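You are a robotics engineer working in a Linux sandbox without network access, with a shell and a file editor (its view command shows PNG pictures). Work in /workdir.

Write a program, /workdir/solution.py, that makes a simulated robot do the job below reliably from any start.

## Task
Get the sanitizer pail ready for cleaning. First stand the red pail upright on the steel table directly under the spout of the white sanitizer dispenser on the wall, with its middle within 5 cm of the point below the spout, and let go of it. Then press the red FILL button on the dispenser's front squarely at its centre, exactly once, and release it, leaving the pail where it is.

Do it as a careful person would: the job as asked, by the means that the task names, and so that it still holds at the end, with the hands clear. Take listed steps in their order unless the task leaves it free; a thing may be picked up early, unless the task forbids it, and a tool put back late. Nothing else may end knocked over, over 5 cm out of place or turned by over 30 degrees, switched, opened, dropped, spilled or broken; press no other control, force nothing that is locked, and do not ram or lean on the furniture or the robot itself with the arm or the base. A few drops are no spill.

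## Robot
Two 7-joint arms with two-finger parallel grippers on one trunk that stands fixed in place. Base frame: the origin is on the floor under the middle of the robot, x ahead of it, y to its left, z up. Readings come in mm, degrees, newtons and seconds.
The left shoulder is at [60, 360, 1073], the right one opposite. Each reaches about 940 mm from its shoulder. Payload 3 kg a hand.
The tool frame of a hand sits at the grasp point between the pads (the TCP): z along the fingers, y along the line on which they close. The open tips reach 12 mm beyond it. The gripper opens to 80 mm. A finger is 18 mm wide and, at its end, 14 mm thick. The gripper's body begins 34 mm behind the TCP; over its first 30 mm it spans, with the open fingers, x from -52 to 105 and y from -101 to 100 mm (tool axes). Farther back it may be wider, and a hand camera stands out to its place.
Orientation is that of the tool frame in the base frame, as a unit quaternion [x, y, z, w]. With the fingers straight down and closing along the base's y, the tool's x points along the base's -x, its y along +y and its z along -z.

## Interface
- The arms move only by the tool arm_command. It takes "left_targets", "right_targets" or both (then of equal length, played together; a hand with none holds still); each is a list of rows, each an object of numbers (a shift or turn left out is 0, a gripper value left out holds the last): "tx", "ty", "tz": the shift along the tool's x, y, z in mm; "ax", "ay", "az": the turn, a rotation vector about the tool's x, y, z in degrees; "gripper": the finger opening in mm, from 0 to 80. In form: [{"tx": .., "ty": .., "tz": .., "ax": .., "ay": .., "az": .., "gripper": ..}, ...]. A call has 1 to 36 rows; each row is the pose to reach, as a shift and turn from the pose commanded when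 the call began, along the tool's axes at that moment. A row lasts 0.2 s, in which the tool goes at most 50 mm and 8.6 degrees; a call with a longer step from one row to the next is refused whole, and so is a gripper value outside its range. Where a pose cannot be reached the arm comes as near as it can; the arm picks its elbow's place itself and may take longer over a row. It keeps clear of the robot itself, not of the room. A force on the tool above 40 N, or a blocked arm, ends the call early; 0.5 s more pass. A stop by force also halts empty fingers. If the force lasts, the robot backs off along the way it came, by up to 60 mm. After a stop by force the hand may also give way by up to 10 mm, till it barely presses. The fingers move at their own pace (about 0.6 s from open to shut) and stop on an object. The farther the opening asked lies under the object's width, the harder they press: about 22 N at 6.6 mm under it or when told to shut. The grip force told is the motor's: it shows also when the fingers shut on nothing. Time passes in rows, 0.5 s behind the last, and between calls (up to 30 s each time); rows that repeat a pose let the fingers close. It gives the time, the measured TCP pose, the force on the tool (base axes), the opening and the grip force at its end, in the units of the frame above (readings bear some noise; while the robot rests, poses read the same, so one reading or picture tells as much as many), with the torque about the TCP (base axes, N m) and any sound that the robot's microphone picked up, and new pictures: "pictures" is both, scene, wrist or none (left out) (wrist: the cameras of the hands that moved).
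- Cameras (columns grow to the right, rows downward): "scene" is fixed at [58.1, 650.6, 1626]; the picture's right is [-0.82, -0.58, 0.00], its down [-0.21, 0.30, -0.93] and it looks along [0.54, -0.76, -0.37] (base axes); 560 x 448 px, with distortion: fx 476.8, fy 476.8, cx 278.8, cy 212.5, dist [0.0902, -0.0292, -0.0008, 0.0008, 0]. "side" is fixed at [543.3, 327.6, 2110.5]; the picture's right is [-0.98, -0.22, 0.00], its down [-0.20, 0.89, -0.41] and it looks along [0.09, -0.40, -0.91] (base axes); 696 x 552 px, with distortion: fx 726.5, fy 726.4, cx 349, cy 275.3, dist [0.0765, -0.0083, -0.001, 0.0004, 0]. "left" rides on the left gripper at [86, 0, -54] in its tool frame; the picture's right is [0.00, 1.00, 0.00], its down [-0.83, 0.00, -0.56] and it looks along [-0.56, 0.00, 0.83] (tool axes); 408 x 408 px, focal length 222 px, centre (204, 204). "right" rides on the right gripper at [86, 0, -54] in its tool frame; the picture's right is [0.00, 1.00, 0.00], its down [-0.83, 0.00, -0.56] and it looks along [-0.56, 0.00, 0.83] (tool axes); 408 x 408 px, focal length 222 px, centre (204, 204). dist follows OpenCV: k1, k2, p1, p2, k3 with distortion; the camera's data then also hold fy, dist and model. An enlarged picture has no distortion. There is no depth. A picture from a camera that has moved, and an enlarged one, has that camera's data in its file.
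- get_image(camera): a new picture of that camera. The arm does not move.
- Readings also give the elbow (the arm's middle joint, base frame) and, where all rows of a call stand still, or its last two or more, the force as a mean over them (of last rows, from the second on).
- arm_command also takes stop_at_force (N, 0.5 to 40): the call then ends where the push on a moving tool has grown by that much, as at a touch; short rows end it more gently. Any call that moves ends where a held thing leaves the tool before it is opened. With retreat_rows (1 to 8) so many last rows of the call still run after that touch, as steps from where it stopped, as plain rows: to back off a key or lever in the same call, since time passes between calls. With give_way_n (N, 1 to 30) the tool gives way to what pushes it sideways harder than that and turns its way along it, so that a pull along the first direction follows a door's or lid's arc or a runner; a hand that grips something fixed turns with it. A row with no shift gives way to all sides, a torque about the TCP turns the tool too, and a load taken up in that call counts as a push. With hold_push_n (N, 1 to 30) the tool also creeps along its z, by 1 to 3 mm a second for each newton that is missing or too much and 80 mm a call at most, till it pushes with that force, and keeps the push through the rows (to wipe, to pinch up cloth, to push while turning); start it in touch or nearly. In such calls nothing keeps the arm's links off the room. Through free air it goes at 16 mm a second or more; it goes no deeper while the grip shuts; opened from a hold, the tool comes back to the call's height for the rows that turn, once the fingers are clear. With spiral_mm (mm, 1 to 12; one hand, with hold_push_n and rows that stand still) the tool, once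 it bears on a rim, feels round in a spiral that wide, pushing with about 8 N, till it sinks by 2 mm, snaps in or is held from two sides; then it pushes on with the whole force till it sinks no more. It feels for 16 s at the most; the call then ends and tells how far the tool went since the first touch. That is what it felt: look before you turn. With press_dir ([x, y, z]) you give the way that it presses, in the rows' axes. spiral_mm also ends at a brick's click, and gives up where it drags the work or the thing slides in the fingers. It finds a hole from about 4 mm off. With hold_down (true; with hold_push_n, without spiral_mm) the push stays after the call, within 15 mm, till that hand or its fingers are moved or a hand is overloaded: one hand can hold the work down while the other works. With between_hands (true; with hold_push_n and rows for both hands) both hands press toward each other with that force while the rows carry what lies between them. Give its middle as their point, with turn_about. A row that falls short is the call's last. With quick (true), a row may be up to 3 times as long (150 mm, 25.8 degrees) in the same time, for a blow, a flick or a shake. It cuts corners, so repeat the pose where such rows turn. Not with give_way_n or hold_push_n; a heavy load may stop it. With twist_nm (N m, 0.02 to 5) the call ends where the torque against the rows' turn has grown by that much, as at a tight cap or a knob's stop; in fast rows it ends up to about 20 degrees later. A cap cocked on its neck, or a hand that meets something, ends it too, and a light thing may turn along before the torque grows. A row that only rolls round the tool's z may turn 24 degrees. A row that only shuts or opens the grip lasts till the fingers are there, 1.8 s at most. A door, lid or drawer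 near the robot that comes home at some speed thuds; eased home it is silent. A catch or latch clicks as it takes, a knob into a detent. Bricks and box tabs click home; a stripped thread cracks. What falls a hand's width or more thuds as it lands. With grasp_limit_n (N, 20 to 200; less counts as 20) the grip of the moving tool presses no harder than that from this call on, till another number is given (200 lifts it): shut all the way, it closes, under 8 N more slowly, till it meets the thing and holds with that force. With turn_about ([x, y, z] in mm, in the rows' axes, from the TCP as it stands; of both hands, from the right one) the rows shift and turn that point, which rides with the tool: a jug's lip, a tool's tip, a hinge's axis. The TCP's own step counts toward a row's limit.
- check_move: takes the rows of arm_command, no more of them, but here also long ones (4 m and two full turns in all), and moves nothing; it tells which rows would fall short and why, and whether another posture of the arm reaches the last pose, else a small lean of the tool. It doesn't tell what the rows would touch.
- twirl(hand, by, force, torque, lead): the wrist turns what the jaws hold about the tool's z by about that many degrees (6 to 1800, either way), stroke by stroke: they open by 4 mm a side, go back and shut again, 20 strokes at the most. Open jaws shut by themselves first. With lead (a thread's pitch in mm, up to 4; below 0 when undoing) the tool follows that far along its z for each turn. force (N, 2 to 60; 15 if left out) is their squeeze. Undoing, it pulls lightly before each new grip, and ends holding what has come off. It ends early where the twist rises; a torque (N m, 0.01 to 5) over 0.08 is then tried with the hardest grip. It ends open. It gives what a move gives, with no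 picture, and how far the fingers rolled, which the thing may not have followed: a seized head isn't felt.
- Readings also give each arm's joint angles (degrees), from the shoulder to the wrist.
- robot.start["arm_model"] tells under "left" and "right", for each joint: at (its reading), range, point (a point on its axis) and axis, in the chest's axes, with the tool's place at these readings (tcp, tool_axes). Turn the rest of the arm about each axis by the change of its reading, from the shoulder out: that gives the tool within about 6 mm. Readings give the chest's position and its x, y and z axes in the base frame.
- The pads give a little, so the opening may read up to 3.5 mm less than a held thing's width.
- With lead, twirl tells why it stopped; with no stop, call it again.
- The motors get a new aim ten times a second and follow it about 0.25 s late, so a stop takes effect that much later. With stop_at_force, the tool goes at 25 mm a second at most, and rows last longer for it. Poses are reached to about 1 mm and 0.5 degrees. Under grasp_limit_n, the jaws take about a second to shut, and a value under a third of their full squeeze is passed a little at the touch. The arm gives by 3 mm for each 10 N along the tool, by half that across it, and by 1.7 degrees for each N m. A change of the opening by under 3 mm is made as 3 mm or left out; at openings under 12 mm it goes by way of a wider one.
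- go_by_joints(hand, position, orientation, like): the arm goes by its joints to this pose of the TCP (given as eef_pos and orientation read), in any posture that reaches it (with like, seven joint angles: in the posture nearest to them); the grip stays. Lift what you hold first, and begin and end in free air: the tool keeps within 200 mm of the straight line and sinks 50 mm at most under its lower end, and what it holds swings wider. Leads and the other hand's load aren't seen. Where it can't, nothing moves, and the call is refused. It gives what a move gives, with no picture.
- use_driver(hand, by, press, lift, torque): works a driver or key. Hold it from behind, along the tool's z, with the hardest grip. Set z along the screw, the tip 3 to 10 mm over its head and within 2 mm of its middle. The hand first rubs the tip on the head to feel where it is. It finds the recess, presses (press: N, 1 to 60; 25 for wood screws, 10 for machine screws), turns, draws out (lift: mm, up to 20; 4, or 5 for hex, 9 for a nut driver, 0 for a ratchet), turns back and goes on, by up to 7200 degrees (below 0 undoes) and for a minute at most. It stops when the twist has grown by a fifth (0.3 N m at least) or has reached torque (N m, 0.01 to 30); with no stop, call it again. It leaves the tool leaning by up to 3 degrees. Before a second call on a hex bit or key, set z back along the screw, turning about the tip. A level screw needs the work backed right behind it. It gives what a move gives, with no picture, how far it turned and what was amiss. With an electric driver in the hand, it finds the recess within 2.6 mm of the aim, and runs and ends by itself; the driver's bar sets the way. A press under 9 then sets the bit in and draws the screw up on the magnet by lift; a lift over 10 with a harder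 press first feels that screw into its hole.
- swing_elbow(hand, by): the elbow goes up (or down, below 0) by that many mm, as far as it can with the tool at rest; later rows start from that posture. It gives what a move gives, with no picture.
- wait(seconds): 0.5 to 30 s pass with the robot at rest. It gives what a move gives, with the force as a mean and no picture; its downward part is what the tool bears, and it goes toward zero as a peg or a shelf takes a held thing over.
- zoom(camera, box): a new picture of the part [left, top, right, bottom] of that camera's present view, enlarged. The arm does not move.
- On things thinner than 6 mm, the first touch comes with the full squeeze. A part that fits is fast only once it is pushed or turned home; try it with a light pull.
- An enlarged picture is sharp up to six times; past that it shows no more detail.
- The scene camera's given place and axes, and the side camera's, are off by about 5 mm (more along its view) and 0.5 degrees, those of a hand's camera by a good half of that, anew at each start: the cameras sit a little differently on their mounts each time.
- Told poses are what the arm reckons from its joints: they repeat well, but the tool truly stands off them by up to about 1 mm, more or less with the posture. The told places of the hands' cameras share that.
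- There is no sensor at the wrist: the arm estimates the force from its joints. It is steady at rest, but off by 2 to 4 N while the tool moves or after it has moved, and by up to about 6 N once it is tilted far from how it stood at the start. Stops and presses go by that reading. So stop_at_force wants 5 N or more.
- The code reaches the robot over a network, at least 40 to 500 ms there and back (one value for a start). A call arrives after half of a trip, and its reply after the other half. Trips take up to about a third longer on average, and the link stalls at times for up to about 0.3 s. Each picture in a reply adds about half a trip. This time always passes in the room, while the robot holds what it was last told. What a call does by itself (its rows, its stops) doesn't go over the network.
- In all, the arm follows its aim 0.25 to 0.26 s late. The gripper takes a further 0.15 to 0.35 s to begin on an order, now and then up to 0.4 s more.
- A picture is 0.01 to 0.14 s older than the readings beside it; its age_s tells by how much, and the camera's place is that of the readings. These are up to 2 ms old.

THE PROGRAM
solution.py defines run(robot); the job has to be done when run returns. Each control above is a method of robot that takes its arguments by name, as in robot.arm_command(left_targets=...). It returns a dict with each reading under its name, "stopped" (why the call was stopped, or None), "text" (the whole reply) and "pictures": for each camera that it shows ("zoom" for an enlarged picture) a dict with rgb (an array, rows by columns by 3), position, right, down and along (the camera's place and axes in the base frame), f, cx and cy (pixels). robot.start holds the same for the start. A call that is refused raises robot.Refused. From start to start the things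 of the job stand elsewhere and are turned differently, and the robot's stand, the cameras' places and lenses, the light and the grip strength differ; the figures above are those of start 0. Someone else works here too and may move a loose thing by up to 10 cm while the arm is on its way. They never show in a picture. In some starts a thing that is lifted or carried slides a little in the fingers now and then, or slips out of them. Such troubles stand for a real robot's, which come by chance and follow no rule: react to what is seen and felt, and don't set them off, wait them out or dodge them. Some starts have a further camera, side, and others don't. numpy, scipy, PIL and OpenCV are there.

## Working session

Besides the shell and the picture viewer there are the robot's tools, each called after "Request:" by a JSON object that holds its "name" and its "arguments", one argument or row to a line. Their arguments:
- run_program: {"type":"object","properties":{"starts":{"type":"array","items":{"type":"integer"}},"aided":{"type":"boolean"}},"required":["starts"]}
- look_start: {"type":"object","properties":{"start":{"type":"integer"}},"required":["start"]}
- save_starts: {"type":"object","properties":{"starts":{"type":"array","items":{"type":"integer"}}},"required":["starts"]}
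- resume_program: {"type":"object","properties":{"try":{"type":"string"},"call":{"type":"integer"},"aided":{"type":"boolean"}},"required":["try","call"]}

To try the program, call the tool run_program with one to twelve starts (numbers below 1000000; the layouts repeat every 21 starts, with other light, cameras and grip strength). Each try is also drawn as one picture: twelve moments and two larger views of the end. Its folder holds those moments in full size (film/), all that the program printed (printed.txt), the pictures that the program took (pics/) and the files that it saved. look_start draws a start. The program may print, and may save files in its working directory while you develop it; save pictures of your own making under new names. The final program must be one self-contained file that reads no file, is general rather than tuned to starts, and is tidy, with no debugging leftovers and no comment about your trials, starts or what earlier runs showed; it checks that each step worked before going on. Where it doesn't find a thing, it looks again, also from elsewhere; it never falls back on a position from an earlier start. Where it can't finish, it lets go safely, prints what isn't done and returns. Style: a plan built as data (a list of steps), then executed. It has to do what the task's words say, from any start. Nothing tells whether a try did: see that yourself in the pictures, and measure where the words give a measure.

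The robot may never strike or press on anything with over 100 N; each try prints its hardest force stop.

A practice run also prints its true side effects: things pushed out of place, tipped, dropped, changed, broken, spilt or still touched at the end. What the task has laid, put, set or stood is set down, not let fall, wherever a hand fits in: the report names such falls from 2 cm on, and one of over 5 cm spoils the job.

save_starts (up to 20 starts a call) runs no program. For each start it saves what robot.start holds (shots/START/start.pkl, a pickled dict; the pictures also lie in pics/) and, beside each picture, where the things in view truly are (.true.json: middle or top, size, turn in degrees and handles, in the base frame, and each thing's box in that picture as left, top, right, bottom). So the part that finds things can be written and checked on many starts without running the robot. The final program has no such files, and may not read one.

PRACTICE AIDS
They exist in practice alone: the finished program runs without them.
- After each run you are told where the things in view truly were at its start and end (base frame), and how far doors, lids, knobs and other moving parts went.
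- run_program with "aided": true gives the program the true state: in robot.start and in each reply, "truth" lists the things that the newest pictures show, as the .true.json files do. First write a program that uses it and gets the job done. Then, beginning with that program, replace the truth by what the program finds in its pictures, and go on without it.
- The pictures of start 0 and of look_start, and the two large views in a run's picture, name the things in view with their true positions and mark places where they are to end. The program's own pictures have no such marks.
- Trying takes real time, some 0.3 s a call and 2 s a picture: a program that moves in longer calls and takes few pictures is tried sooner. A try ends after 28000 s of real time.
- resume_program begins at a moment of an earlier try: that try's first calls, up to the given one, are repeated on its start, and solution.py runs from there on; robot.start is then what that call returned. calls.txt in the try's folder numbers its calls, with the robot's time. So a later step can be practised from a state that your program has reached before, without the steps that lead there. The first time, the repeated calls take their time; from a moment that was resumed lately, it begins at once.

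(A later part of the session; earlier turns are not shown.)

```bash
cd /workdir && sed -n 776,888p solution.py; echo ------; tail -n 14 runs/018_start50021/calls.txt | cut -c1-260
```

```text
            self.rig.follow(self.hand, [self.way_out.pop(0)], mm=15, degrees=5)

    def set_pail_down(self):
        self.let_go()
        if self.rig.opening(self.hand) < GRIP_OPENING - 10:
            raise Setback("the fingers did not open")
        self.rig.move(self.hand, self.way_out.pop(), mm=15)

    def check_placing(self):
        if not self.measure_pail(self.grip.place):
            raise Setback("the pail is not seen standing upright")
        if not self.pail_is_placed():
            raise Setback(f"the pail stands {self.off_target():.0f} mm off")

    def choose_press(self):
        rig = self.rig
        for press in presses(self.dispenser, rig.shoulder(self.hand)):
            stroke = [press.on(self.dispenser, depth) for depth in (-STAND_OFF, STROKE)]
            spare = press.opening > 0 or rig.stretch(self.hand, stroke[1]) < FULL_STRETCH - 7
            if spare and rig.reaches(self.hand, stroke):
                self.press = press
                return
        raise Setback("the key is out of reach")

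    def line_up_with_key(self):
        rig = self.rig
        self.choose_press()
        rig.move(self.hand, self.press.on(self.dispenser, -STAND_OFF), gripper=self.press.opening)
        if seen := sight_dispenser(rig.look(self.hand), near=self.dispenser):
            sightings = [*self.sightings, seen[1]]
            self.dispenser, _ = fit_dispenser(self.dispenser, sightings, rig.mounts)
        self.way_out = [self.press.on(self.dispenser, -STAND_OFF)]
        rig.move(self.hand, self.press.on(self.dispenser, -30), mm=20)
        rig.move(self.hand, self.press.on(self.dispenser, -KEY_GAP), mm=3, stop_at_force=6)

    def check_pail_stayed(self):
        """Looks from afar whether the pail still stands under the spout."""
        for camera in (self.watcher, *self.rig.fixed_cameras):
            view = self.rig.look_closely(camera, self.pail + TO_MIDDLE, 220)
            for patch in red_patches(view, bridge=3)[:3]:
                pail = fit_pail(patch, self.pail, 4.0)
                if np.linalg.norm(pail - self.pail) < 20 and agreement(patch, pail + PAIL) > 0.45:
                    return
        raise Setback("the pail is not seen where it was set down")

    def press_key(self):
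        """Pushes the key slowly in, and harder only as long as it has not clicked."""
        rig, clicks = self.rig, self.rig.clicks
        for force, depth in ((12, STROKE), (28, 2 * STROKE)):
            rig.follow(self.hand, [self.press.on(self.dispenser, depth)],
                       mm=0.48, stop_at_force=force)
            if rig.clicks > clicks:
                return
        raise Setback("the key did not click")

    def release_key(self):
        self.rig.move(self.hand, self.press.on(self.dispenser, -STAND_OFF), mm=15)
        self.way_out = []

    def await_filling(self):
        self.rig.note(self.rig.robot.wait(seconds=4))


# ---------------------------------------------------------------- the plan

@dataclass
class Step:
    name: str
    action: object
    resume_at: str = None    # the step to go back to after a setback
    tries: int = 3
    needless: object = None  # tells when the step can be left out


PLAN = [
    Step("find the dispenser", Job.find_dispenser, tries=2),
    Step("measure the key and the spout", Job.survey_dispenser, "find the dispenser"),
    Step("find the pail", Job.find_pail, tries=5),
    Step("grip the pail's rim", Job.grip_pail, "find the pail", 6, Job.pail_is_placed),
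    Step("carry the pail under the spout", Job.carry_pail, "find the pail", 6, Job.holds_nothing),
    Step("set the pail down and let go", Job.set_pail_down, "find the pail", 3, Job.holds_nothing),
    Step("check the pail's place", Job.check_placing, "find the pail", 5),
    Step("line up with the FILL key", Job.line_up_with_key),
    Step("check that the pail has stayed", Job.check_pail_stayed, "find the pail"),
    Step("press FILL once", Job.press_key, tries=1),
    Step("release the key and take the hand away", Job.release_key),
    Step("let the pail fill", Job.await_filling),
    Step("check the pail at the end", Job.check_pail_stayed, tries=2),
]


def run(robot):
    job = Job(robot)
    names = [step.name for step in PLAN]
    setbacks = dict.fromkeys(names, 0)
    index = 0
    while index < len(PLAN):
        step = PLAN[index]
        try:
            if not (step.needless and step.needless(job)):
                step.action(job)
            index += 1
        except (Setback, robot.Refused, ValueError, cv2.error) as trouble:
            print(f"{step.name}: {trouble}")
            with contextlib.suppress(robot.Refused):
                job.withdraw()
            setbacks[step.name] += 1
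            if setbacks[step.name] >= step.tries:
                print("Not done: " + "; ".join(names[index:]))
                return
            index = names.index(step.resume_at or step.name)
    print(f"Done: the pail stands {job.off_target():.0f} mm from the point under "
          "the spout, and FILL was pressed once.")
------
33 40.7 s arm_command
34 42.4 s arm_command
35 44.6 s arm_command
36 44.8 s get_image
37 45.0 s check_move
38 48.5 s arm_command
39 48.7 s get_image
40 50.9 s arm_command
41 53.4 s arm_command
42 53.6 s zoom
43 60.4 s arm_command
44 63.5 s arm_command
45 68.1 s wait
46 68.3 s zoom
```

```bash
cd /workdir && for d in runs/017_start500* runs/018_start500*; do echo "$d  retreat-calls: $(grep -c retreat_rows $d/calls.txt)  | $(tr '\n' ';' < $d/printed.txt | cut -c1-220)"; done
```

```text
runs/017_start50001  retreat-calls: 0  | carry the pail under the spout: the pail has slid down in the fingers;Done: the pail stands 5 mm from the point under the spout, and FILL was pressed once.;
runs/017_start50002  retreat-calls: 0  | Done: the pail stands 6 mm from the point under the spout, and FILL was pressed once.;
runs/017_start50003  retreat-calls: 0  | carry the pail under the spout: the pail has slid down in the fingers;carry the pail under the spout: the pail has slid down in the fingers;Done: the pail stands 2 mm from the point under the spout, and FILL was pressed 
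runs/017_start50004  retreat-calls: 0  | carry the pail under the spout: the pail has slid down in the fingers;Done: the pail stands 6 mm from the point under the spout, and FILL was pressed once.;
runs/017_start50005  retreat-calls: 0  | Done: the pail stands 3 mm from the point under the spout, and FILL was pressed once.;
runs/017_start50006  retreat-calls: 0  | Done: the pail stands 5 mm from the point under the spout, and FILL was pressed once.;
runs/017_start50007  retreat-calls: 0  | Done: the pail stands 12 mm from the point under the spout, and FILL was pressed once.;
runs/017_start50008  retreat-calls: 0  | Done: the pail stands 5 mm from the point under the spout, and FILL was pressed once.;
runs/017_start50009  retreat-calls: 0  | Done: the pail stands 3 mm from the point under the spout, and FILL was pressed once.;
runs/017_start50010  retreat-calls: 0  | Done: the pail stands 5 mm from the point under the spout, and FILL was pressed once.;
runs/017_start50011  retreat-calls: 0  | carry the pail under the spout: the pail has slid down in the fingers;Done: the pail stands 3 mm from the point under the spout, and FILL was pressed once.;
runs/018_start50012  retreat-calls: 0  | carry the pail under the spout: the pail has slid down in the fingers;Done: the pail stands 6 mm from the point under the spout, and FILL was pressed once.;
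runs/018_start50013  retreat-calls: 0  | Done: the pail stands 4 mm from the point under the spout, and FILL was pressed once.;
runs/018_start50014  retreat-calls: 0  | Done: the pail stands 5 mm from the point under the spout, and FILL was pressed once.;
runs/018_start50015  retreat-calls: 0  | Done: the pail stands 2 mm from the point under the spout, and FILL was pressed once.;
runs/018_start50016  retreat-calls: 0  | Done: the pail stands 6 mm from the point under the spout, and FILL was pressed once.;
runs/018_start50017  retreat-calls: 0  | carry the pail under the spout: the pail has slid down in the fingers;Done: the pail stands 3 mm from the point under the spout, and FILL was pressed once.;
runs/018_start50018  retreat-calls: 0  | Done: the pail stands 14 mm from the point under the spout, and FILL was pressed once.;
runs/018_start50019  retreat-calls: 0  | Done: the pail stands 4 mm from the point under the spout, and FILL was pressed once.;
runs/018_start50020  retreat-calls: 0  | Done: the pail stands 7 mm from the point under the spout, and FILL was pressed once.;
runs/018_start50021  retreat-calls: 0  | Done: the pail stands 3 mm from the point under the spout, and FILL was pressed once.;
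```

```bash
cd /workdir && python3 - <<'E'
import glob
for f in sorted(glob.glob('runs/01[78]_start500*/calls.txt')):
    L=[l.split() for l in open(f) if l[:1].isdigit()]
    names=[l[-1] for l in L]
    w=len(names)-1-names[::-1].index('wait')
    i=w-1
    while names[i]=='arm_command': i-=1
    dur=[round(float(L[k][1])-float(L[k-1][1]),1) for k in range(i+1,w)]
    print(f.split('/')[1], 'waits:',names.count('wait'),'| after',names[i],'moves:',w-1-i,'durations',dur)
E
```

```text
017_start50001 waits: 1 | after zoom moves: 2 durations [6.7, 3.0]
017_start50002 waits: 1 | after zoom moves: 2 durations [6.8, 3.1]
017_start50003 waits: 1 | after zoom moves: 2 durations [7.1, 3.1]
017_start50004 waits: 1 | after zoom moves: 2 durations [7.2, 3.1]
017_start50005 waits: 1 | after zoom moves: 2 durations [6.2, 3.1]
017_start50006 waits: 1 | after zoom moves: 2 durations [7.6, 3.6]
017_start50007 waits: 1 | after zoom moves: 2 durations [5.9, 2.9]
017_start50008 waits: 1 | after zoom moves: 2 durations [7.4, 3.3]
017_start50009 waits: 1 | after zoom moves: 2 durations [7.1, 3.3]
017_start50010 waits: 1 | after zoom moves: 2 durations [6.8, 2.9]
017_start50011 waits: 1 | after zoom moves: 2 durations [7.1, 3.2]
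018_start50012 waits: 1 | after zoom moves: 2 durations [6.5, 3.0]
018_start50013 waits: 1 | after zoom moves: 2 durations [6.9, 3.0]
018_start50014 waits: 1 | after zoom moves: 2 durations [7.0, 3.4]
018_start50015 waits: 1 | after zoom moves: 2 durations [6.8, 2.9]
018_start50016 waits: 1 | after zoom moves: 2 durations [6.8, 3.0]
018_start50017 waits: 1 | after zoom moves: 2 durations [6.5, 3.4]
018_start50018 waits: 1 | after zoom moves: 2 durations [6.7, 3.0]
018_start50019 waits: 1 | after zoom moves: 2 durations [7.1, 3.2]
018_start50020 waits: 1 | after zoom moves: 2 durations [7.0, 3.3]
018_start50021 waits: 1 | after zoom moves: 2 durations [6.8, 3.1]
```

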